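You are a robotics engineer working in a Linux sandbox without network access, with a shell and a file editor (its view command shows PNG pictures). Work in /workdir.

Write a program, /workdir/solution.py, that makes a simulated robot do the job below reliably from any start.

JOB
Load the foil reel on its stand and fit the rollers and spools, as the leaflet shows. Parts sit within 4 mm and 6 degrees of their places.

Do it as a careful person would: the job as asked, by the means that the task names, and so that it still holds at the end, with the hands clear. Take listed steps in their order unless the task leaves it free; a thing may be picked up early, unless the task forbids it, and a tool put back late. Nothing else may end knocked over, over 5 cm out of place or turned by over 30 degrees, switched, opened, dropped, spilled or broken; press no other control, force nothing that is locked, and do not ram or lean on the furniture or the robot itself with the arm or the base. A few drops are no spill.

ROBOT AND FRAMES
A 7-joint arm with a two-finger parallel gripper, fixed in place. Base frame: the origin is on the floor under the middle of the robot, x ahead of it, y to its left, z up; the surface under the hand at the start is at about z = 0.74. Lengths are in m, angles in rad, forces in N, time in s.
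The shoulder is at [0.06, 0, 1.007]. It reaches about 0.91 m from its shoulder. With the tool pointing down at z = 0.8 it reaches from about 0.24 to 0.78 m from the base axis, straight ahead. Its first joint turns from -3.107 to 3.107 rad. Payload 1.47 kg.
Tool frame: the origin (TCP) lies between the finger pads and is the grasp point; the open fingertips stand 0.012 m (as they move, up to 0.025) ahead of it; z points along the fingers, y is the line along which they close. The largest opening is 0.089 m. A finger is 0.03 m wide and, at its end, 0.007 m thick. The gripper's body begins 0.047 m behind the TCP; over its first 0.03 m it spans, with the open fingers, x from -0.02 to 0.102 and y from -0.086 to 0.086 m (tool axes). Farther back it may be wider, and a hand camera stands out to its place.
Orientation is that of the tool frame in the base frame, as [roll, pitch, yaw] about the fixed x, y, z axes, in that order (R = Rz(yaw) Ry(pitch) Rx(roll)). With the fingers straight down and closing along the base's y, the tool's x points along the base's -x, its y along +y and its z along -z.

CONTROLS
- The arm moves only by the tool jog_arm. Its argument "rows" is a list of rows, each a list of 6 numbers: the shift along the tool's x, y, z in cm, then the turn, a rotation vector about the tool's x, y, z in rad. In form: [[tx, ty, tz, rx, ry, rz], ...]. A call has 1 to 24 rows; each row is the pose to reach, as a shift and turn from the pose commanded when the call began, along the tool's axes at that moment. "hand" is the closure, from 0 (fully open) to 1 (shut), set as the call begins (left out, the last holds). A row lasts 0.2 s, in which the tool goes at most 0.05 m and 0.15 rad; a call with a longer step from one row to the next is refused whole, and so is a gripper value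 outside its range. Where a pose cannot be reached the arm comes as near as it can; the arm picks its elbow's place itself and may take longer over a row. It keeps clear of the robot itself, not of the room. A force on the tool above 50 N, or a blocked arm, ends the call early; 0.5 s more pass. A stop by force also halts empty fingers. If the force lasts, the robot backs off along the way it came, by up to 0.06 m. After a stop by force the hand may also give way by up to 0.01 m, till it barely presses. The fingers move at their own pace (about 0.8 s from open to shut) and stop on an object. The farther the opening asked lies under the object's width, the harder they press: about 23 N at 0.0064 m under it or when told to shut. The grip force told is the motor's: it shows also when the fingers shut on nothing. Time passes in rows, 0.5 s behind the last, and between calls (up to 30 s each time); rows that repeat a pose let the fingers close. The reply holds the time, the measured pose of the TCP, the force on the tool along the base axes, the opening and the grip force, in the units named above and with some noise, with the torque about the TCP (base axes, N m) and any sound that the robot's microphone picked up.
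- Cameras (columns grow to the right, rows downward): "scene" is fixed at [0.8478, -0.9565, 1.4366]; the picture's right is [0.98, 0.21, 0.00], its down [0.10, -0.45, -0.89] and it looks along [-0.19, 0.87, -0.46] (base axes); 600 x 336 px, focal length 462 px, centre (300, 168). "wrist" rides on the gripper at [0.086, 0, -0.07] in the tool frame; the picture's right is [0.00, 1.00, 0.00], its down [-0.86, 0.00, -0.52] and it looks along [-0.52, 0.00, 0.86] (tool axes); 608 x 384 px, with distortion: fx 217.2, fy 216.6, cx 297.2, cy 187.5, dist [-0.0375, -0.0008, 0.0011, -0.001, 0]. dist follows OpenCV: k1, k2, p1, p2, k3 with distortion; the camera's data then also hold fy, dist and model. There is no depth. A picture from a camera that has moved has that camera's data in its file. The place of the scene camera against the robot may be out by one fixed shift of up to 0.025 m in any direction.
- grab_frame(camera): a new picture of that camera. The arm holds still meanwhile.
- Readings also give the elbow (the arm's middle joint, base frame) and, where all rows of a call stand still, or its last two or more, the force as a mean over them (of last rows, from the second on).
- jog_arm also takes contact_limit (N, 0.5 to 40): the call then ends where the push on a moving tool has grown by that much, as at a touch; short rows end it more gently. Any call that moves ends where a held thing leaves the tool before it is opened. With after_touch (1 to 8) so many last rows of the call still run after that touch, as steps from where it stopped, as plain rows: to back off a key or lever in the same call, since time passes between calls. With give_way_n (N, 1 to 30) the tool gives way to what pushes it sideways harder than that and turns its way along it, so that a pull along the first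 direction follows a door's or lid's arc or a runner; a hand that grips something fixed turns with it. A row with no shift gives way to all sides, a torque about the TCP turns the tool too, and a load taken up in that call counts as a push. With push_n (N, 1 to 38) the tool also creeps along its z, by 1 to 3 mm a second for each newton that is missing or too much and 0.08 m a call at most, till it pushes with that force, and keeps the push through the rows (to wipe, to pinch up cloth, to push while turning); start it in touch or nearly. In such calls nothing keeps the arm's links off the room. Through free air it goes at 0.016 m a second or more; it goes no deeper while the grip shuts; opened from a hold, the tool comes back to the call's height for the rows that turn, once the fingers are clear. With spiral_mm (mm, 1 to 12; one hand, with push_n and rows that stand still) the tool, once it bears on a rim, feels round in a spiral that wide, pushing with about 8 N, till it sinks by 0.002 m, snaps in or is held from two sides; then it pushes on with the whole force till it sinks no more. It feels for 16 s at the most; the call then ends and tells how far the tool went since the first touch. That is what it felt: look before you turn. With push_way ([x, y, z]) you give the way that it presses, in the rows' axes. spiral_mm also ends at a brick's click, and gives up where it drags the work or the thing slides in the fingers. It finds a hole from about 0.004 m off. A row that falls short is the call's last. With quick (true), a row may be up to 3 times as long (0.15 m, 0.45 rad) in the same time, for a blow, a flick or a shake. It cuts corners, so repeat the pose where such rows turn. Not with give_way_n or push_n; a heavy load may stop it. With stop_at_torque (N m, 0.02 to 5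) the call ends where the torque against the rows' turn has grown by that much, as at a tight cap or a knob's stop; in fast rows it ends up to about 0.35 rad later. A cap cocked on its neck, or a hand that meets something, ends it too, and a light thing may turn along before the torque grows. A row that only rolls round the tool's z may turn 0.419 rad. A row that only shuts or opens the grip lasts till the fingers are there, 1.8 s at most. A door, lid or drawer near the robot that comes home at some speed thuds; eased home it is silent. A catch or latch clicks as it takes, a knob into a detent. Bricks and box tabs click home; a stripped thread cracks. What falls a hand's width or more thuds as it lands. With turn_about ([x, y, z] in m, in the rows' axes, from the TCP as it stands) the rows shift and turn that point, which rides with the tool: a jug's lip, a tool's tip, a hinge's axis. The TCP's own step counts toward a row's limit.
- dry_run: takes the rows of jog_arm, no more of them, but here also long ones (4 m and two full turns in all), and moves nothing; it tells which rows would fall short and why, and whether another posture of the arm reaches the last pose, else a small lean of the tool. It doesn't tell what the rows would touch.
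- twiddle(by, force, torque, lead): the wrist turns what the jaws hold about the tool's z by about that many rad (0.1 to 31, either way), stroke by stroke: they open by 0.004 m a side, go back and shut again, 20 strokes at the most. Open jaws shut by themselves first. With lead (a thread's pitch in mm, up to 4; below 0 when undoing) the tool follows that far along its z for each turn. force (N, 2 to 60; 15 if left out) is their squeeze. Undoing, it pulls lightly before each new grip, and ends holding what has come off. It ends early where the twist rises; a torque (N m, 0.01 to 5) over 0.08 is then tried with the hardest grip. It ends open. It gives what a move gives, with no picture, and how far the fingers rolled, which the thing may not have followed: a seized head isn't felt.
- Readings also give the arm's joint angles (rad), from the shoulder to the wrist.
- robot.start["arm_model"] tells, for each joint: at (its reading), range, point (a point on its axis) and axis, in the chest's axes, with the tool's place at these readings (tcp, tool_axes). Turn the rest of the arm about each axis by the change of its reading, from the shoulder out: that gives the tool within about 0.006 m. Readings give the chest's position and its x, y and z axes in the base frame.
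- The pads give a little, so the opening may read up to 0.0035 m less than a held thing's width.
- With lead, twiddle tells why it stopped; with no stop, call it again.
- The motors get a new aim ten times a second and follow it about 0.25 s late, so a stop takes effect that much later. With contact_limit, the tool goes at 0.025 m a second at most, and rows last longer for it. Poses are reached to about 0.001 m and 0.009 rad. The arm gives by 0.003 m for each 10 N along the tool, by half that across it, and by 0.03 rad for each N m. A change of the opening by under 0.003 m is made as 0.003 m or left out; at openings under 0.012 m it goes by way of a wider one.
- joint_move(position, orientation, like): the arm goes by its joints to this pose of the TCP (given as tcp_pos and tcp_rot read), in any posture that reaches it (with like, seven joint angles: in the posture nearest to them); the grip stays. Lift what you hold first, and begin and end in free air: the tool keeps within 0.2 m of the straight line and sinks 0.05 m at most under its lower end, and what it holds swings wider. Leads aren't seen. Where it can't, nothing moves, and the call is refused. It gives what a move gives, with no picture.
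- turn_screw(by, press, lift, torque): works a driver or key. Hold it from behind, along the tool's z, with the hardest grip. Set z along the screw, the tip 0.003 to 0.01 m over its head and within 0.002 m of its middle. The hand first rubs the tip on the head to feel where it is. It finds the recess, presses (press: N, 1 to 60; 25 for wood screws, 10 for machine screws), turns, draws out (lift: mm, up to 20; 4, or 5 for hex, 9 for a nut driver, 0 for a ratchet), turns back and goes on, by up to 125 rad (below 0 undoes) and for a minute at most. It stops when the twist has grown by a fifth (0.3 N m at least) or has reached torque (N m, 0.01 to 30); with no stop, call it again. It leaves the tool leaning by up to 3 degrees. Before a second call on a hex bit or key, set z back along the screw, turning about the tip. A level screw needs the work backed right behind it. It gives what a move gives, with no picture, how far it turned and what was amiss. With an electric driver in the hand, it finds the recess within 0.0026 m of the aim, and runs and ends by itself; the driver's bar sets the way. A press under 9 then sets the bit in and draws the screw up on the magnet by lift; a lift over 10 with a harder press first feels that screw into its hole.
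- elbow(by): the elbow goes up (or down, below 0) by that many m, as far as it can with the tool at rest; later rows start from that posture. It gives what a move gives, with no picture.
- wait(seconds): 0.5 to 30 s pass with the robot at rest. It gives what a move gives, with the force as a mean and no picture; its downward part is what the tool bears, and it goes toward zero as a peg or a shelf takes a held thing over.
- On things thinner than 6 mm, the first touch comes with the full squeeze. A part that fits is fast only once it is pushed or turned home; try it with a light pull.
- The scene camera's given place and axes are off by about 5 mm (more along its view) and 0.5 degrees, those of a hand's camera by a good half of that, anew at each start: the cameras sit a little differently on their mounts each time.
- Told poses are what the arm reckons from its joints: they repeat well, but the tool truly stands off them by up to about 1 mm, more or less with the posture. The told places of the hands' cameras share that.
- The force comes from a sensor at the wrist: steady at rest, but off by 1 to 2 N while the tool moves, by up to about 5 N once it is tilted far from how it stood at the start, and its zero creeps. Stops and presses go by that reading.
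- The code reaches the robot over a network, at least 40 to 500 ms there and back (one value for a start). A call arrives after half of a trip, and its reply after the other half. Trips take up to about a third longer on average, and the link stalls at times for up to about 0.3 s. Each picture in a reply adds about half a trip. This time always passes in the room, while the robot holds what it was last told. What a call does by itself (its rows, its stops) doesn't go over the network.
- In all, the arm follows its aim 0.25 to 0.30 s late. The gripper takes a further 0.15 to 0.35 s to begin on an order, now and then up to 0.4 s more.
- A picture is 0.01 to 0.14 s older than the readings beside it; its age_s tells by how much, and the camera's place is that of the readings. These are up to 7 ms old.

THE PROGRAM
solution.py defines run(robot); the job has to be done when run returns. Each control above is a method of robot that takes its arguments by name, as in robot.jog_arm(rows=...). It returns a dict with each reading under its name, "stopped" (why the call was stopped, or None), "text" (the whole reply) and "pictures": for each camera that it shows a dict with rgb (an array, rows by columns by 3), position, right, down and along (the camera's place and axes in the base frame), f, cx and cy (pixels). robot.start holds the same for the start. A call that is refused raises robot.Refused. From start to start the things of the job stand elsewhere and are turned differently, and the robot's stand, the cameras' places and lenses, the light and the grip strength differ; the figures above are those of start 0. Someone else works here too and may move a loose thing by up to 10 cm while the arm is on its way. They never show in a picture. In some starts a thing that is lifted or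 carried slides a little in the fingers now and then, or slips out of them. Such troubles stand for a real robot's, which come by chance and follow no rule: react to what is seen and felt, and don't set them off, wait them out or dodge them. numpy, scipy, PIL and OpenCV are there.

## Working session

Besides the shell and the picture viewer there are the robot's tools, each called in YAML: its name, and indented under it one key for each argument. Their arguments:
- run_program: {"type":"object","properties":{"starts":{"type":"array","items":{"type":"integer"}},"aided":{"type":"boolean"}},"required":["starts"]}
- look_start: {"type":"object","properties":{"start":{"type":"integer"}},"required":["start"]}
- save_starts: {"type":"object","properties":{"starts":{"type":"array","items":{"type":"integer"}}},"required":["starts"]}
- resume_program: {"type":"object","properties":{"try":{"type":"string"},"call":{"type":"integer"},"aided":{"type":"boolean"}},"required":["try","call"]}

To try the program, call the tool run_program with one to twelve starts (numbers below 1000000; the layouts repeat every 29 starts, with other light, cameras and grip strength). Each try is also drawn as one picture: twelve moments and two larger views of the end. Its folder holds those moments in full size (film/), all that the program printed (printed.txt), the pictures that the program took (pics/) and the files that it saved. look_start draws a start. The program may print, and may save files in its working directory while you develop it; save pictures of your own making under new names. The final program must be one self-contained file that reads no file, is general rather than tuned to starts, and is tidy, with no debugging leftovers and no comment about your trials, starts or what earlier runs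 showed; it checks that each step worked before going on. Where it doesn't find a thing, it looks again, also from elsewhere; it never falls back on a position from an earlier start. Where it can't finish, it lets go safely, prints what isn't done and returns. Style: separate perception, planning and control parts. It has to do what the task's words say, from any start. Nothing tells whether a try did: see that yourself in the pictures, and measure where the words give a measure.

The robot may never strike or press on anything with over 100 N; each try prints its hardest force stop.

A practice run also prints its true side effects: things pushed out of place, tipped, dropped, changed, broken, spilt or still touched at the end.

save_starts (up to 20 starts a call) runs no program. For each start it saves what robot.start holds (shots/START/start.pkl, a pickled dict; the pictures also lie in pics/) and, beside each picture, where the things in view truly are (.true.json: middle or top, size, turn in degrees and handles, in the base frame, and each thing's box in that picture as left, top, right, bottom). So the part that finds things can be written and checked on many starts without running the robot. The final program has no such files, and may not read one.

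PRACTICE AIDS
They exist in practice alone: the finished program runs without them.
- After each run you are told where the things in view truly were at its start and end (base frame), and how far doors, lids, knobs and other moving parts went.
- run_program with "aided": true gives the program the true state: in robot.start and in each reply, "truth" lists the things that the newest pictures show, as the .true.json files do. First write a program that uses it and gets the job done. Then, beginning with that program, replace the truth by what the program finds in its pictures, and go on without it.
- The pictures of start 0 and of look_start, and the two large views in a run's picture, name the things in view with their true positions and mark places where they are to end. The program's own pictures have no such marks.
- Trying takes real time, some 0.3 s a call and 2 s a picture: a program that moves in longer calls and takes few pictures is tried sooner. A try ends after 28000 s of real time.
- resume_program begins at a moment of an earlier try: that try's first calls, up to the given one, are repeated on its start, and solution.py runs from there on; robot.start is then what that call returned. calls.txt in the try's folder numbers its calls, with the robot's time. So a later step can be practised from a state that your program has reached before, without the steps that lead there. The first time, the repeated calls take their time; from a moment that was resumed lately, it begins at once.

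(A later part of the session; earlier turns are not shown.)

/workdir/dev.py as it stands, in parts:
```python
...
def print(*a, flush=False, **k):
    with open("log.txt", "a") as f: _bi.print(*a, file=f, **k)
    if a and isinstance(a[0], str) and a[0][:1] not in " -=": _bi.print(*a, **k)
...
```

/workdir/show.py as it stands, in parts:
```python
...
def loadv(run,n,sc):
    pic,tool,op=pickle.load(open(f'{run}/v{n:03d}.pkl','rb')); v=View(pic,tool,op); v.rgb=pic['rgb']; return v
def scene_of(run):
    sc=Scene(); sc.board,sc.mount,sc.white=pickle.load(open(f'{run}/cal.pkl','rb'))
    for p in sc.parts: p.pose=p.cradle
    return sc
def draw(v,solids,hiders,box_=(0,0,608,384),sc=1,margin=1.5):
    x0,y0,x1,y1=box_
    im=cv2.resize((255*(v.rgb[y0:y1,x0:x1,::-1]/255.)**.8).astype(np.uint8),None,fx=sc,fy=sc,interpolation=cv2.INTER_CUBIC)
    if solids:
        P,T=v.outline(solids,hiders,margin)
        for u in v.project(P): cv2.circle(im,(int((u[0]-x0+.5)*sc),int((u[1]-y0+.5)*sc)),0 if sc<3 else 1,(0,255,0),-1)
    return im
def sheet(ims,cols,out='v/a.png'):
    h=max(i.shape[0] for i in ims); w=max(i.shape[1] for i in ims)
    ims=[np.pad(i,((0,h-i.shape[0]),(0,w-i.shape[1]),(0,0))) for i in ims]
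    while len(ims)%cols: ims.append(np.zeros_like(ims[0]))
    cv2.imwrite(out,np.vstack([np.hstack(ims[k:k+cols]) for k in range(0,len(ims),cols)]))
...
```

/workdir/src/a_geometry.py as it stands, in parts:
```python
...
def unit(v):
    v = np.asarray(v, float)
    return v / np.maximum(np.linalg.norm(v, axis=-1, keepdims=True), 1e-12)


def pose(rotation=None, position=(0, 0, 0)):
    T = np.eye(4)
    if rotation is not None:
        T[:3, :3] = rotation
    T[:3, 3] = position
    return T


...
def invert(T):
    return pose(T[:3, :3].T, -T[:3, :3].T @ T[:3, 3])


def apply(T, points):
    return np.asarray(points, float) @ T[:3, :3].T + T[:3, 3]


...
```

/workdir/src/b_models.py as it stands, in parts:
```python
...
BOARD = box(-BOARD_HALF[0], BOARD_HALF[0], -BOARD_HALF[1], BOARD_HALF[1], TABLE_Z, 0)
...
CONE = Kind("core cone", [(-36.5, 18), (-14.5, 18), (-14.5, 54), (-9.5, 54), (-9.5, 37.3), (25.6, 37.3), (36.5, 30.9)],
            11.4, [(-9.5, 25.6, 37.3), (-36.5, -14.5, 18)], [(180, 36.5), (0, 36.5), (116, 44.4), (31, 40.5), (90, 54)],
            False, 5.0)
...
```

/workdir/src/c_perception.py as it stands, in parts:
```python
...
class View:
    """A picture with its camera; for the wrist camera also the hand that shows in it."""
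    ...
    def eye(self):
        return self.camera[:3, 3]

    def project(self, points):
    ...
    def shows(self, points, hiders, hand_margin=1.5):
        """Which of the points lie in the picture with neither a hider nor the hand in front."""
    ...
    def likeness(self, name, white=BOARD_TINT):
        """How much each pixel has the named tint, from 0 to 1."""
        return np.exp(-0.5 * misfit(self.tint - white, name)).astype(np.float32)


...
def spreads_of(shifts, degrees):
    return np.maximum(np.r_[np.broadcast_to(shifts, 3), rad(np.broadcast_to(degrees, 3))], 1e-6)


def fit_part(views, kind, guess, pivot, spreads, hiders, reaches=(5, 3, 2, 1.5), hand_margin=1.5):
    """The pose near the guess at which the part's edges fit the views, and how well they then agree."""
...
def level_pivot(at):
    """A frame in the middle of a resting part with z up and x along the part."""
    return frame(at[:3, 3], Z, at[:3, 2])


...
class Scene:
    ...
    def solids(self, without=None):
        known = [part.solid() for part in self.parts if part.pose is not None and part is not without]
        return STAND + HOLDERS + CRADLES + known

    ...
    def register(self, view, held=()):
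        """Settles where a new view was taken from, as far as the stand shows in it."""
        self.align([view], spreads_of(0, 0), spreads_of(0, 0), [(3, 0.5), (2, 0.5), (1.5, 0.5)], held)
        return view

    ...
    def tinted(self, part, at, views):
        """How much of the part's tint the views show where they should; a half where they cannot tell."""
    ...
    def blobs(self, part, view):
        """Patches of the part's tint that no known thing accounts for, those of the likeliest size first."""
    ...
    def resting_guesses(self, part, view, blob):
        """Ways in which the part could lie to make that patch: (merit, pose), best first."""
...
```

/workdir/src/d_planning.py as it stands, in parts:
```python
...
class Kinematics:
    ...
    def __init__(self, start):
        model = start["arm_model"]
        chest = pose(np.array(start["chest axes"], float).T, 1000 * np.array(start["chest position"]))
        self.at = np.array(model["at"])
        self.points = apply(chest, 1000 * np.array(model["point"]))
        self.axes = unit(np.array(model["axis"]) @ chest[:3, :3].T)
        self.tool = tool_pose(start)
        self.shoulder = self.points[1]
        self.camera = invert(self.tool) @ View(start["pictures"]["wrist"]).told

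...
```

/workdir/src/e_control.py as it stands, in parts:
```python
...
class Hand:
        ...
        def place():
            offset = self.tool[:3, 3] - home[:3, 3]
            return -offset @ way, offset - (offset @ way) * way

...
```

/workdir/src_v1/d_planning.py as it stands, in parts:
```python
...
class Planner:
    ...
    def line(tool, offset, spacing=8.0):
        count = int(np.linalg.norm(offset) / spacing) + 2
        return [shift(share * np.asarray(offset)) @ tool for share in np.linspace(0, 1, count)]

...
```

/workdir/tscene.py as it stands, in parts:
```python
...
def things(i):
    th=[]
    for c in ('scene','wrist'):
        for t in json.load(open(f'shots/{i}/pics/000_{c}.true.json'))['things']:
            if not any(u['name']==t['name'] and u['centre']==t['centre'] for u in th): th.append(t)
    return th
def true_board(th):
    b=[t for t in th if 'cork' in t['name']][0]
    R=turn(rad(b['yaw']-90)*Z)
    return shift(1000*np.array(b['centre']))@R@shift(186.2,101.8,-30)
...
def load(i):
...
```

```bash
cd /workdir; head -60 runs/016_start58/log.txt | cut -c1-200; echo ......; grep -n "slipped" -B12 -A40 runs/016_start60/log.txt | cut -c1-200 | head -90
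```

```text
  view 1 t=11
  view 2 t=16
  view 3 t=22
    swing [ 0.61 -0.01  0.    2.29 -0.75  0.65 -0.58] [ 0.46 -0.01  0.15  2.29 -0.75  0.65 -0.58] [ 0.32 -0.14 -0.55  0.01 -0.01 -0.17]
  view 4 t=31
    calibrate agree=True mount=[ 1.43  1.57 -0.5   0.07 -0.34 -0.15] board=[579.41 198.93 751.    -0.04   0.01 -45.01] white=[ 0.   -0.19  4.94]
  view 5 t=41
    register d=[ 0.35  0.06 -0.22 -0.03  0.04  0.01]
  view 6 t=45
    register d=[ 0.04 -0.31  0.08  0.02 -0.01 -0.02]
    check cork brake disc at=[-186.41 -101.96   29.88    1.     -0.     -0.  ] d=[-0.21 -0.16 -0.12] agree=0.74
    check core cone at=[-215.68   70.09   54.08    1.     -0.     -0.  ] d=[-0.18 -0.11  0.08] agree=0.78
    check foil reel at=[-345.34   67.53   60.49    1.     -0.     -0.  ] d=[-0.74  0.73  0.49] agree=0.8
    check core cone at=[350.54 -85.11  53.82  -1.     0.    -0.  ] d=[-0.06 -0.11 -0.18] agree=0.75
    check brass collar at=[254.96 -99.94  18.73   1.    -0.01  -0.02] d=[-0.14 -0.24 -0.27] agree=0.69
    check guide roller at=[-329.98  -54.36   10.8     1.     -0.     -0.  ] d=[ 0.32 -0.16 -0.2 ] agree=0.68
    check guide roller at=[-330.28 -119.33   10.95    1.      0.      0.01] d=[ 0.02 -0.03 -0.05] agree=0.83
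    search lock pin at=[216.09  58.04   9.12   0.95  -0.32   0.02] t=1.04
    search edge spool at=[422.56 -63.37  14.56  -0.01   0.01   1.  ] t=0.4
    search edge spool at=[363.35   9.99  14.53  -0.01   0.01   1.  ] t=0.7
-- call 19 t=45: cork brake disc
  view 7 t=55
    register d=[-0.25 -0.3  -0.2  -0.02 -0.02  0.01]
    check guide roller at=[-329.74  -54.61   11.09    1.      0.     -0.  ] d=[ 0.23 -0.25  0.29] agree=0.75
    check cork brake disc at=[-186.37 -102.23   29.97    1.     -0.     -0.  ] d=[ 0.04 -0.26  0.08] agree=0.66
== cork brake disc 1.3s G1.3 [11.    0.   10.83 -1.    0.    0.  ] take z[-0.  0. -1.] x[-1.  0.  0.] c0.0 leave z[ 0. -0. -1.] x[-1. -0. -0.] c0.7
    opening 76.0 -> 75.9 F=0.0
  view 8 t=67
    register d=[ 0.08 -0.23 -0.24  0.02 -0.02  0.03]
    check cork brake disc at=[-186.17 -101.94   29.89    1.     -0.      0.01] d=[ 0.2   0.28 -0.08] agree=0.73
    check cork brake disc at=[-186.1  -101.96   29.71    1.     -0.      0.  ] d=[ 0.07 -0.02 -0.19] agree=0.69
    opening 0.0 -> 59.6 F=21.5
    gripped opening=59.6 force=[0. 0. 0.] q=[ 0.64  0.13  0.02  2.46 -0.01  0.56 -1.69]
  view 9 t=89
    register d=[ 0.22 -0.5  -0.34 -0.02 -0.06 -0.01]
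    fit_held firm=0.68 loose=0.7 slide=[-0.29 -0.27  0.56]
    held d=[-0.23 -0.22 -0.17 -0.    0.04 -0.16] agree=0.7 t=0.08
    insert left=190.54 free=True push=[ 0.21  0.35 -0.2 ] beside=[ 0.   -0.66 -0.4 ]
    insert left=176.68 free=True push=[ 0.99 -1.84  1.8 ] beside=[0.   0.61 0.12]
    insert left=161.55 free=True push=[ 0.28 -1.41  0.2 ] beside=[ 0.    0.33 -0.16]
    insert left=117.42 free=True push=[ 1.13 -2.97  0.2 ] beside=[ 0.    0.19 -0.01]
    insert left=71.81 free=True push=[-0.21 -0.07 -0.3 ] beside=[0.   0.41 0.24]
    insert left=27.12 free=True push=[0.28 0.42 0.1 ] beside=[ 0.   -0.44 -0.11]
    insert left=8.25 free=True push=[ 0.21 -0.21  0.1 ] beside=[ 0.   -0.51  0.11]
    insert left=0.04 free=True push=[ 0.14 -0.42 -0.  ] beside=[0.   0.2  0.12]
    opening 69.0 -> 68.3 F=0.0
  view 10 t=136
    register d=[-0.25 -0.43  0.28 -0.02 -0.03 -0.  ]
    check cork brake disc at=None d=None agree=0.7
  view 11 t=142
    register d=[ 0.08  0.04 -0.04 -0.05 -0.06 -0.04]
    check cork brake disc at=[-109.8    80.27   94.54    1.     -0.     -0.  ] d=[-0.45 -0.23 -0.61] agree=0.72
    confirm errors=[1.5  0.46 0.27] seated=True
-- call 56 t=142: core cone
  view 12 t=147
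    register d=[-0.27 -0.42  0.1  -0.01 -0.01  0.01]
    check core cone at=[-215.74   69.56   54.13    1.      0.01   -0.  ] d=[-0.06 -0.52  0.05] agree=0.75
== core cone 1.3s G1.3 [15.05  0.   10.66 -1.    0.    0.  ] take z[-0. -0. -1.] x[-1.   -0.01  0.  ] c0.0 leave z[ 0. -0. -1.] x[-1. -0. -0.] c0.0
    opening 89.0 -> 88.3 F=0.0
  view 13 t=155
......
56-    check core cone at=[-215.8   69.8   54.2    1.     0.    -0. ] d=[-0.23 -0.25 -0.09] agree=0.72
57-== core cone 0.8s G1.3 [15.05  0.   10.66 -1.    0.    0.  ] take z[-0. -0. -1.] x[-1. -0.  0.] c0.0 leave z[ 0. -0. -1.] x[-1. -0. -0.] c0.0
58-    opening 89.0 -> 88.9 F=0.1
59-  view 12 t=165
60-    register d=[-0.01 -0.7   0.27 -0.02  0.05  0.05]
61-    check core cone at=[-215.79   69.87   54.18    1.      0.     -0.  ] d=[ 0.    0.07 -0.02] agree=0.79
62-    check core cone at=[-215.77   69.86   54.14    1.      0.     -0.  ] d=[ 0.02 -0.01 -0.04] agree=0.76
63-    opening 0.0 -> 74.5 F=27.8
64-    gripped opening=74.5 force=[0.4 0.3 0.4] q=[ 0.73  0.39  0.01  2.   -0.    0.75 -1.62]
65-    STOP the held thing left the tool; the commanded pose is now the measured o [1.4, -2.2, 5.8]
66-    swing [ 0.44  0.32  0.    1.36  0.11  0.91 -1.9 ] [ 0.53  0.31  0.01  1.55  0.07  0.92 -1.81] [ 67.99 -71.24  64.38  11.     3.05  -0.32]
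67-    opening 78.6 -> 78.8 F=0.0
68:core cone: it slipped out of the fingers.
69--- call 73 t=190: core cone
70-  view 13 t=192
71-    register d=[ 0.14 -0.75  0.68 -0.01  0.06  0.  ]
72-  view 14 t=198
73-    register d=[-0.51 -0.1   0.23  0.03 -0.    0.03]
74-    check foil reel at=[-346.07   67.35   59.56    1.      0.     -0.  ] d=[-0.87 -0.44 -0.94] agree=0.79
75-    search core cone at=None t=1.57
76-  view 15 t=206
77-    register d=[-0.24  0.07 -0.2  -0.01  0.03  0.06]
78-  view 16 t=211
79-    register d=[ 0.04 -0.17  0.07 -0.01 -0.03 -0.03]
80-    check lock pin at=[213.84 -46.46   8.73   0.36  -0.93   0.03] d=[ 0.17  0.43 -0.77] agree=0.64
81-    search core cone at=None t=1.75
82-    swing [ 1.01 -0.04  0.    2.17  0.04  0.97 -1.75] [ 0.7  -0.04  0.3   2.17  0.06  0.97 -1.77] [-0.77 -0.11 -0.39 -0.01  0.17 -0.05]
83-  view 17 t=220
84-    register d=[ 0.13 -0.11  0.03 -0.    0.04  0.04]
85-  view 18 t=226
86-    register d=[-0.29  0.   -0.07  0.01 -0.06  0.01]
87-    check foil reel at=None d=None agree=0.7
88-    check guide roller at=[-330.85  -54.46   10.42    1.      0.      0.01] d=[-0.77 -0.31 -0.72] agree=0.75
89-    check guide roller at=[-330.81 -119.63   10.33    1.      0.01    0.01] d=[-0.64 -0.51 -0.74] agree=0.78
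90-    search core cone at=[ 13.4  203.26  32.2   -0.47  -0.76  -0.45] t=0.73
91-    search foil reel at=None t=0.84
92-  view 19 t=236
93-    register d=[ 0.04  0.46 -0.05 -0.01 -0.07  0.01]
94-    search foil reel at=None t=0.47
95-    check core cone at=None d=None agree=0.17
96-    search core cone at=None t=0.82
97-    search foil reel at=None t=0.48
98-  view 20 t=243
99-    register d=[-0.29  0.84  0.36 -0.1  -0.11 -0.02]
100-  view 21 t=251
101-    register d=[-0.31 -0.19  0.37  0.05 -0.02  0.06]
102-    search core cone at=None t=2.14
103-    search foil reel at=None t=0.61
104-  view 22 t=260
105-    register d=[-0.25  0.24 -0.17 -0.04  0.04  0.05]
106-  view 23 t=265
107-    register d=[ 0.12 -0.21  0.19 -0.02 -0.02 -0.02]
108-    check lock pin at=[213.71 -46.43   8.74   0.35  -0.93   0.02] d=[ 0.04  0.47 -0.76] agree=0.69
```

```bash
cd /workdir; for s in 58 62 65; do echo == $s; grep -n "foil reel" runs/016_start$s/log.txt | cut -c1-160 | head -12; grep -n "None d=None agree=0.[5-9]" runs/016_start$s/log.txt | head; done; grep -n "core cone at=\[" runs/016_start60/log.txt | tail -8;  grep -n "^  view" runs/016_start60/log.txt | head -40 | tail -28 | tr '\n' ' '
```

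```text
== 58
13:    check foil reel at=[-345.34   67.53   60.49    1.     -0.     -0.  ] d=[-0.74  0.73  0.49] agree=0.8
83:-- call 87 t=225: foil reel
87:    check foil reel at=None d=None agree=0.82
88:    search foil reel at=None t=0.02
95:    search foil reel at=None t=0.03
102:    search foil reel at=None t=0.04
107:    search foil reel at=None t=0.94
116:    search foil reel at=None t=0.05
123:    search foil reel at=None t=0.04
130:    search foil reel at=None t=0.04
135:    search foil reel at=None t=1.43
144:    search foil reel at=None t=0.04
49:    check cork brake disc at=None d=None agree=0.7
87:    check foil reel at=None d=None agree=0.82
172:    check foil reel at=None d=None agree=0.78
259:    check foil reel at=None d=None agree=0.79
345:    check foil reel at=None d=None agree=0.77
431:    check foil reel at=None d=None agree=0.79
519:    check foil reel at=None d=None agree=0.78
605:    check foil reel at=None d=None agree=0.79
693:    check foil reel at=None d=None agree=0.79
780:    check foil reel at=None d=None agree=0.77
== 62
13:    check foil reel at=[-344.91   67.63   60.57    1.     -0.     -0.  ] d=[-0.31  0.83  0.57] agree=0.8
58:    check foil reel at=[-344.78   67.47   59.95    1.      0.      0.  ] d=[ 0.13 -0.17 -0.62] agree=0.73
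87:-- call 88 t=240: foil reel
92:    check foil reel at=None d=None agree=0.78
93:    search foil reel at=None t=0.02
100:    search foil reel at=None t=0.04
108:    search foil reel at=None t=0.87
113:    search foil reel at=None t=0.94
122:    search foil reel at=None t=0.03
130:    search foil reel at=None t=0.04
138:    search foil reel at=None t=0.04
143:    search foil reel at=None t=1.19
50:    check cork brake disc at=None d=None agree=0.67
92:    check foil reel at=None d=None agree=0.78
177:    check foil reel at=None d=None agree=0.79
262:    check foil reel at=None d=None agree=0.77
346:    check foil reel at=None d=None agree=0.79
431:    check foil reel at=None d=None agree=0.77
516:    check foil reel at=None d=None agree=0.8
602:    check foil reel at=None d=None agree=0.8
687:    check foil reel at=None d=None agree=0.8
772:    check foil reel at=None d=None agree=0.79
== 65
13:    check foil reel at=[-345.47   67.65   60.38    1.     -0.     -0.  ] d=[-0.87  0.85  0.38] agree=0.82
24:    check foil reel at=[-344.74   68.05   60.68    1.     -0.     -0.  ] d=[0.73 0.4  0.3 ] agree=0.85
60:    check foil reel at=[-344.59   67.44   60.14    1.     -0.      0.  ] d=[ 0.88 -0.21 -0.24] agree=0.82
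89:-- call 89 t=214: foil reel
93:    check foil reel at=None d=None agree=0.86
94:    search foil reel at=None t=0.02
101:    search foil reel at=None t=0.03
109:    search foil reel at=None t=0.04
114:    search foil reel at=None t=0.7
121:    search foil reel at=None t=0.04
128:    search foil reel at=None t=0.04
135:    search foil reel at=None t=0.05
52:    check cork brake disc at=None d=None agree=0.73
93:    check foil reel at=None d=None agree=0.86
175:    check foil reel at=None d=None agree=0.86
201:    check foil reel at=None d=None agree=0.84
284:    check foil reel at=None d=None agree=0.86
309:    check foil reel at=None d=None agree=0.85
391:    check foil reel at=None d=None agree=0.85
417:    check foil reel at=None d=None agree=0.86
500:    check foil reel at=None d=None agree=0.86
583:    check foil reel at=None d=None agree=0.86
831:    search core cone at=[-54.74 103.34  52.54   0.11   0.49   0.87] t=1.24
865:    check core cone at=[350.57 -85.37  53.86  -1.     0.01  -0.  ] d=[-0.03 -0.36 -0.18] agree=0.67
895:    check core cone at=[350.53 -85.31  53.87  -1.     0.    -0.  ] d=[-0.07 -0.31 -0.17] agree=0.75
930:    check core cone at=[350.56 -85.4   53.87  -1.     0.01  -0.  ] d=[-0.04 -0.4  -0.17] agree=0.67
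955:    search core cone at=[-56.15 103.72  52.5    0.1    0.5    0.86] t=1.17
981:    search core cone at=[ 15.18 204.94  32.29  -0.46  -0.76  -0.46] t=0.83
1001:    check core cone at=[350.51 -85.35  54.02  -1.     0.01  -0.  ] d=[-0.08 -0.34 -0.03] agree=0.67
1014:    search core cone at=[ -7.85 195.48  41.77   0.35   0.94   0.04] t=0.74
70:  view 13 t=192 72:  view 14 t=198 76:  view 15 t=206 78:  view 16 t=211 83:  view 17 t=220 85:  view 18 t=226 92:  view 19 t=236 98:  view 20 t=243 100:  view 21 t=251 104:  view 22 t=260 106:  view 23 t=265 111:  view 24 t=273 113:  view 25 t=278 121:  view 26 t=285 123:  view 27 t=290 130:  view 28 t=300 132:  view 29 t=304 136:  view 30 t=312 138:  view 31 t=316 142:  view 32 t=323 144:  view 33 t=327 151:  view 34 t=338 154:  view 35 t=347 163:  view 36 t=354 165:  view 37 t=358 169:  view 38 t=367 171:  view 39 t=372 176:  view 40 t=381 
```

```bash
cd /workdir; export OMP_NUM_THREADS=1 OPENBLAS_NUM_THREADS=1; sed -n 83,88p runs/016_start58/log.txt; cat > t3.py <<'E'
from show import *
ims=[]
for run,n in (('runs/016_start58',17),('runs/016_start58',10),('runs/016_start60',13),('runs/016_start60',14),('runs/016_start60',19),('runs/016_start60',18)):
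    sc=scene_of(run); v=sc.register(loadv(run,n,sc)); ims.append(draw(v,[],[]))
sheet([cv2.resize(i,None,fx=.85,fy=.85) for i in ims],2)
E
python t3.py
```

```text
-- call 87 t=225: foil reel
  view 16 t=234
    register d=[ 0.01  0.04 -0.03 -0.01  0.   -0.01]
    check guide roller at=[-329.36  -54.42   11.64    1.      0.     -0.01] d=[ 0.62 -0.06  0.84] agree=0.84
    check foil reel at=None d=None agree=0.82
    search foil reel at=None t=0.02
```

View /workdir/v/a.png

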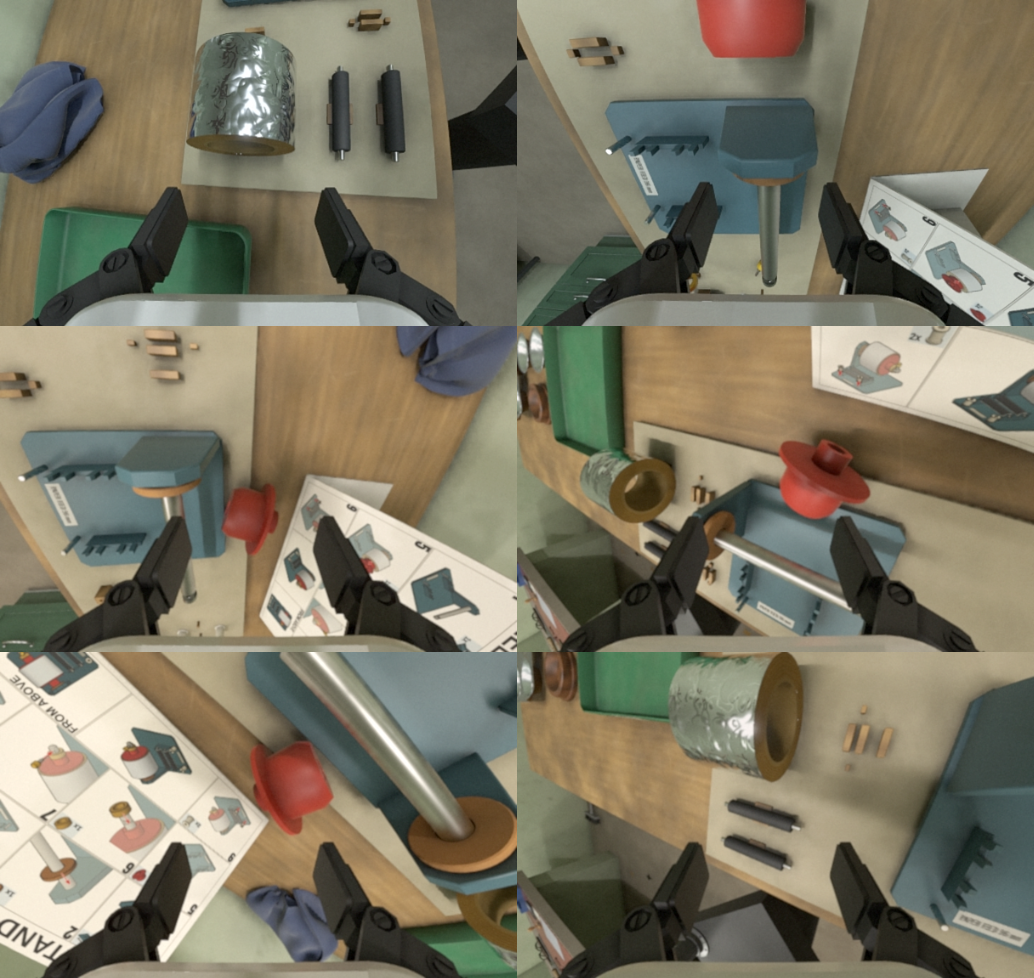

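```bash
cd /workdir; export OMP_NUM_THREADS=1 OPENBLAS_NUM_THREADS=1; cat > t4.py <<'E'
from tscene import *
np.set_printoptions(precision=0,suppress=True,linewidth=200)
names={}
for i in range(29):
    th=things(i); B=true_board(th); Bi=invert(B); yaw=np.degrees(np.arctan2(B[1,0],B[0,0]))
    for t in th:
        if not any(k in t['name'] for k in ('cone','cork','foil','collar','pin','roller','spool')):
            names.setdefault(t['name'],[]).append((i,apply(Bi,1000*np.array(t['centre'])),round(t['yaw']-yaw),t.get('size')))
for n,l in names.items():
    print(n,len(l),l[0][3])
    if 'leaflet' in n or len(l)<10: print('   ',[(i,p.round().astype(int).tolist()[:2],y) for i,p,y,s in l])
    else: P=np.array([p for _,p,_,_ in l]); print('   ',P.min(0),P.max(0))
E
python t4.py
cat > t3.py <<'E'
from show import *
np.set_printoptions(precision=2,suppress=True,linewidth=200)
def stat(v,sc,pts,hiders):
    px=np.unique(np.round(v.project(pts[v.shows(pts,hiders)])).astype(int),axis=0)
    if len(px)<20: return None
    t=v.tint[px[:,1],px[:,0]]-sc.white
    return len(px),np.percentile(t,[25,50,75],axis=0).T.round(2).tolist()
for run,ns,k in (('runs/016_start58',(16,17,18),2),('runs/016_start62',(16,17),2),('runs/016_start65',(16,17),2),('runs/016_start60',(14,18),2),('runs/016_start58',(10,11),0),('runs/016_start60',(1,2,3,5,6,11,12),3),('runs/016_start60',(1,2,3,5,6,11,12),1)):
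    sc=scene_of(run); part=sc.parts[k]
    if k==0: part.pose=part.goal
    if k==2: sc.parts[0].pose=sc.parts[1].pose=None
    for n in ns:
        v=sc.register(loadv(run,n,sc))
        print(run,n,part.kind.name,sc.white,stat(v,sc,apply(part.pose,part.kind.skin),sc.solids()),round(abs(unit(v.eye-part.pose[:3,3])@part.pose[:3,2]),2))
E
python t3.py
```

```text
reel stand 21 [0.23, 0.244, 0.129]
    [-21.   9.  64.] [-19.  11.  64.]
reel parts board 20 [0.88, 0.35, 0.038]
    [-1. -1.  7.] [0. 1. 7.]
runs/016_start58 16 foil reel [ 0.   -0.19  4.94] (357, [[0.06, 0.16, 0.2], [-0.48, -0.34, -0.12], [-1.08, -0.99, -0.75]]) 0.39
runs/016_start58 17 foil reel [ 0.   -0.19  4.94] (321, [[0.07, 0.13, 0.16], [-0.42, -0.31, -0.07], [-0.97, -0.89, -0.65]]) 0.38
runs/016_start58 18 foil reel [ 0.   -0.19  4.94] (362, [[0.09, 0.19, 0.21], [-0.58, -0.49, -0.18], [-1.06, -0.98, -0.84]]) 0.48
runs/016_start62 16 foil reel [ 0.06 -0.25  4.87] (358, [[0.07, 0.16, 0.2], [-0.47, -0.33, -0.11], [-1.02, -0.94, -0.69]]) 0.41
runs/016_start62 17 foil reel [ 0.06 -0.25  4.87] (323, [[0.04, 0.12, 0.15], [-0.41, -0.28, -0.06], [-0.86, -0.77, -0.54]]) 0.37
runs/016_start65 16 foil reel [ 0.03 -0.21  5.06] (360, [[0.08, 0.16, 0.19], [-0.45, -0.34, -0.12], [-1.05, -0.97, -0.76]]) 0.4
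runs/016_start65 17 foil reel [ 0.03 -0.21  5.06] (331, [[0.04, 0.13, 0.15], [-0.38, -0.3, -0.04], [-0.77, -0.68, -0.48]]) 0.37
runs/016_start60 14 foil reel [ 0.09 -0.25  5.02] (363, [[0.12, 0.23, 0.26], [-0.73, -0.64, -0.23], [-1.07, -0.98, -0.76]]) 0.83
runs/016_start60 18 foil reel [ 0.09 -0.25  5.02] (352, [[0.09, 0.21, 0.24], [-0.6, -0.47, -0.14], [-1.1, -0.96, -0.78]]) 0.55
runs/016_start58 10 cork brake disc [ 0.   -0.19  4.94] (80, [[-0.13, 0.03, 0.2], [-0.15, 0.02, 0.12], [-0.85, -0.72, -0.63]]) 0.52
runs/016_start58 11 cork brake disc [ 0.   -0.19  4.94] (493, [[0.25, 0.29, 0.31], [-0.48, -0.43, -0.28], [-1.28, -1.19, -1.07]]) 0.49
runs/016_start60 1 core cone [ 0.09 -0.25  5.02] None 0.8
runs/016_start60 2 core cone [ 0.09 -0.25  5.02] (166, [[0.63, 0.96, 1.08], [-0.16, -0.14, -0.09], [-1.32, -1.29, -1.24]]) 0.85
runs/016_start60 3 core cone [ 0.09 -0.25  5.02] None 0.92
runs/016_start60 5 core cone [ 0.09 -0.25  5.02] (544, [[0.7, 0.92, 1.0], [-0.18, -0.12, -0.07], [-1.55, -1.17, -1.0]]) 0.56
runs/016_start60 6 core cone [ 0.09 -0.25  5.02] (510, [[0.44, 0.65, 0.84], [-0.09, -0.04, 0.0], [-1.22, -1.02, -0.57]]) 0.08
runs/016_start60 11 core cone [ 0.09 -0.25  5.02] None 0.96
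runs/016_start60 12 core cone [ 0.09 -0.25  5.02] None 0.96
runs/016_start60 1 core cone [ 0.09 -0.25  5.02] (266, [[0.68, 0.89, 0.98], [-0.13, -0.02, 0.03], [-1.38, -0.9, -0.69]]) 0.93
runs/016_start60 2 core cone [ 0.09 -0.25  5.02] (491, [[0.78, 0.95, 1.05], [-0.11, -0.04, 0.01], [-1.61, -1.13, -0.75]]) 0.71
runs/016_start60 3 core cone [ 0.09 -0.25  5.02] (669, [[0.72, 0.89, 1.0], [-0.15, -0.1, -0.01], [-1.48, -1.18, -0.77]]) 0.62
runs/016_start60 5 core cone [ 0.09 -0.25  5.02] None 0.89
runs/016_start60 6 core cone [ 0.09 -0.25  5.02] (49, [[0.21, 0.64, 0.82], [-0.14, -0.02, 0.02], [-1.48, -0.96, -0.67]]) 0.94
runs/016_start60 11 core cone [ 0.09 -0.25  5.02] (731, [[0.71, 0.85, 0.96], [-0.14, -0.1, -0.03], [-1.38, -1.2, -0.92]]) 0.41
runs/016_start60 12 core cone [ 0.09 -0.25  5.02] (672, [[0.66, 0.86, 1.03], [-0.16, -0.09, -0.05], [-1.57, -1.32, -1.13]]) 0.5
```

```bash
cd /workdir; export OMP_NUM_THREADS=1 OPENBLAS_NUM_THREADS=1; cat > t4.py <<'E'
from tscene import *
from show import sheet
ims=[]
for i in map(int,sys.argv[1:]):
    st,ts,th=load(i); v=View(st['pictures']['scene']); v.place(ts.board,np.eye(4))
    xs,ys=np.meshgrid(np.arange(-800,800,4.),np.arange(500,-300,-4.))
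    P=np.stack([xs,ys,0*xs-12],-1); px=v.project(P).astype(np.float32)
    im=cv2.remap(st['pictures']['scene']['rgb'][...,::-1].copy(),px,None,cv2.INTER_LINEAR)
    for y in (-200,0,200,300): cv2.line(im,(0,int((500-y)/4)),(8,int((500-y)/4)),(0,255,255)); 
    for x in range(-600,601,200):
        for y in (-200,200,300): cv2.circle(im,(int((x+800)/4),int((500-y)/4)),1,(0,0,255),-1)
    cv2.putText(im,str(i),(5,15),0,.5,(255,255,255)); ims.append(im)
sheet(ims,3)
E
python t4.py 0 1 2 3 4 5 6 7 9 12 15 18 21 24 27
```

```text
(no output)
```

View /workdir/v/a.png

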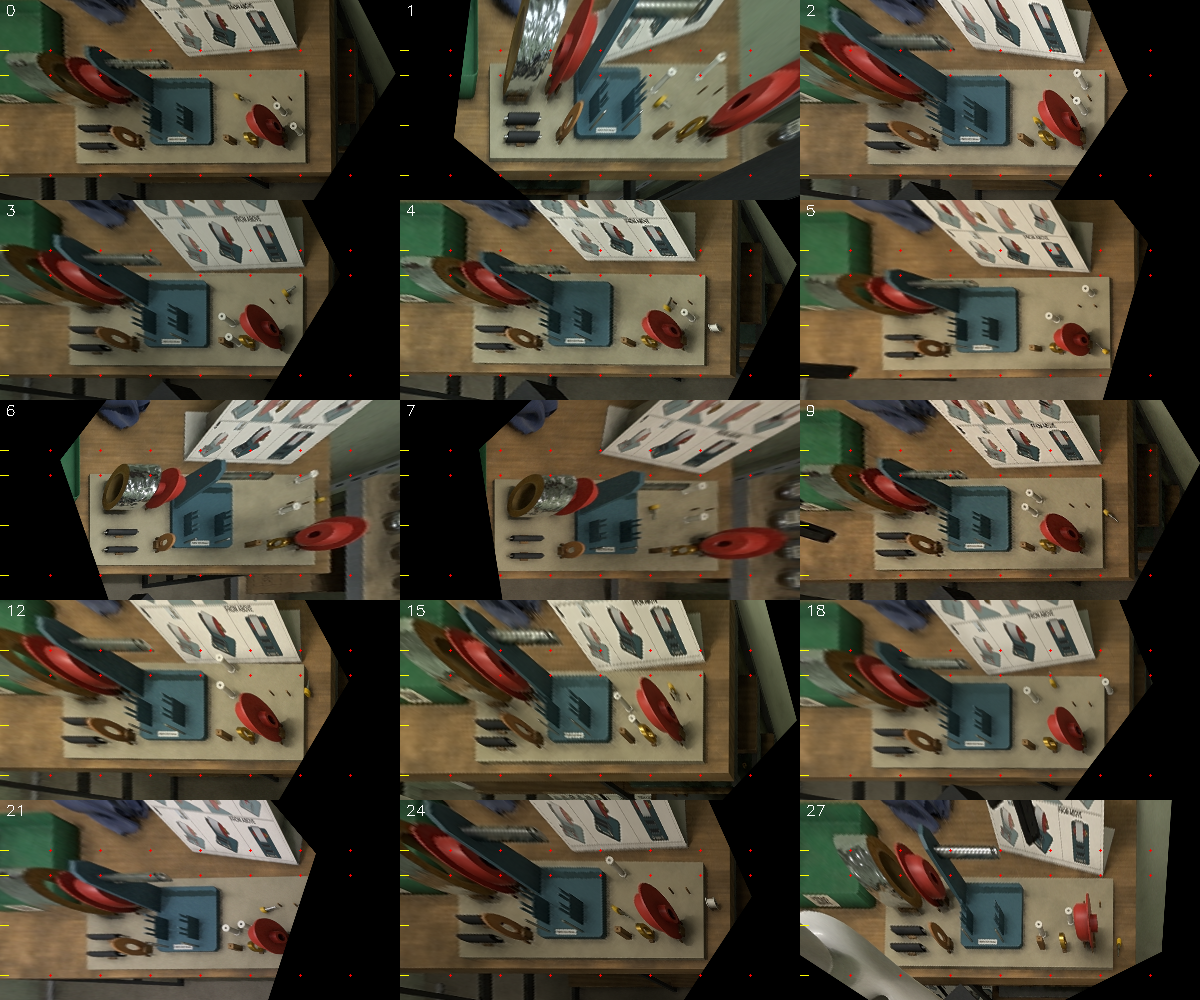

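```bash
cd /workdir; export OMP_NUM_THREADS=1 OPENBLAS_NUM_THREADS=1; sed -n 56,76p runs/016_start60/calls.txt | cut -c1-220; cat > t3.py <<'E'
from show import *
np.set_printoptions(precision=2,suppress=True,linewidth=200)
def note(*a,**k): pass
def _p(T): return None if T is None else np.r_[T[:3, 3], T[:3, 2]]
ims=[]
for run,n in (('runs/016_start60',13),('runs/016_start60',14),('runs/016_start60',19)):
    sc=scene_of(run); sc.parts[0].pose=sc.parts[0].seat
    part=sc.parts[1]; part.pose=None
    v=sc.register(loadv(run,n,sc))
    im=draw(v,[],[]); L=v.likeness(CONE,sc.white)
    bl=sc.blobs(part,v)
    print(run,n,len(bl),[b.sum() for b in bl])
    im2=im.copy(); im2[L>0.2]=(0,255,255)
    for b in bl: im2[b]=(255,0,0)
    for b in bl[:1]:
        for m,g in sc.resting_guesses(part,v,b)[:5]:
            at,a=fit_part([v],CONE,g,level_pivot(g),spreads_of((8, 8, 1), (2, 3, 10)),sc.solids(part)+[BOARD],(6, 4, 3, 2, 1.5))
            print('   ',round(m,2),_p(g),_p(at),round(a,2),round(sc.tinted(part,at,[v]),2))
    ims+=[im2]
sheet([cv2.resize(i,None,fx=.6,fy=.6) for i in ims],3)
E
python t3.py
```

```text
56 154.0 s joint_move
57 157.0 s joint_move
58 157.4 s grab_frame
59 160.1 s jog_arm
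60 162.0 s joint_move
61 165.0 s jog_arm
62 165.4 s grab_frame
63 167.0 s jog_arm
64 170.0 s jog_arm
65 172.7 s jog_arm
66 174.8 s jog_arm
67 176.4 s wait
68 179.1 s jog_arm
69 181.9 s jog_arm
70 183.6 s joint_move
71 185.1 s wait
72 187.3 s jog_arm
73 190.4 s jog_arm
74 192.2 s joint_move
75 192.6 s grab_frame
76 195.9 s joint_move
runs/016_start60 13 1 [np.int64(3572)]
    1.24 [-16.75 172.67  44.4   -0.    -0.9   -0.44] [-20.61 172.85  44.27  -0.03  -0.89  -0.46] 0.34 0.84
    1.17 [-24.13 170.8   54.    -0.17  -0.98   0.  ] [-26.6  170.28  54.03  -0.2   -0.98  -0.04] 0.26 0.65
    1.14 [-13.75 173.43  40.5    0.33   0.39   0.86] [-12.97 171.88  40.55   0.33   0.39   0.86] 0.21 0.69
    1.11 [-16.75 172.67  44.4   -0.16  -0.89  -0.44] [-19.06 173.36  44.58  -0.17  -0.86  -0.47] 0.3 0.87
    1.1 [-24.13 170.8   54.    -0.34  -0.94   0.  ] [-24.83 170.77  53.9   -0.32  -0.94  -0.08] 0.29 0.67
runs/016_start60 14 1 [np.int64(6687)]
    1.25 [-14.2  171.67  54.    -0.34  -0.94   0.  ] [-12.11 171.64  53.99  -0.34  -0.94  -0.04] 0.26 0.79
    1.25 [-15.4  169.47  44.4   -0.45  -0.78  -0.44] [-17.1  170.46  44.82  -0.44  -0.78  -0.45] 0.3 0.76
    1.19 [-15.4  169.47  44.4   -0.31  -0.84  -0.44] [-16.94 170.43  44.63  -0.4   -0.8   -0.45] 0.32 0.75
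    1.14 [-14.2  171.67  54.     0.77   0.64   0.  ] [-13.94 170.82  54.2    0.76   0.65  -0.  ] 0.2 0.71
    1.11 [-15.89 168.57  40.5   -0.09  -0.51   0.86] [-16.44 169.88  40.56  -0.1   -0.53   0.84] 0.23 0.68
runs/016_start60 19 1 [np.int64(6807)]
    1.14 [-19.07 171.19  40.5   -0.09   0.51   0.86] [-18.42 170.93  40.52  -0.12   0.51   0.85] 0.24 0.67
    1.13 [-17.72 169.11  44.4    0.16   0.89  -0.44] [-16.72 167.97  43.94   0.17   0.88  -0.44] 0.22 0.63
    1.09 [-14.39 163.97  54.    -0.5   -0.87   0.  ] [-15.09 165.23  54.64  -0.44  -0.9   -0.03] 0.25 0.57
    1.07 [-19.07 171.19  40.5   -0.18   0.48   0.86] [-20.58 170.42  40.22  -0.16   0.49   0.86] 0.23 0.67
    1.04 [-17.72 169.11  44.4   -0.45  -0.78  -0.44] [-16.38 169.12  44.08  -0.47  -0.76  -0.45] 0.28 0.83
```

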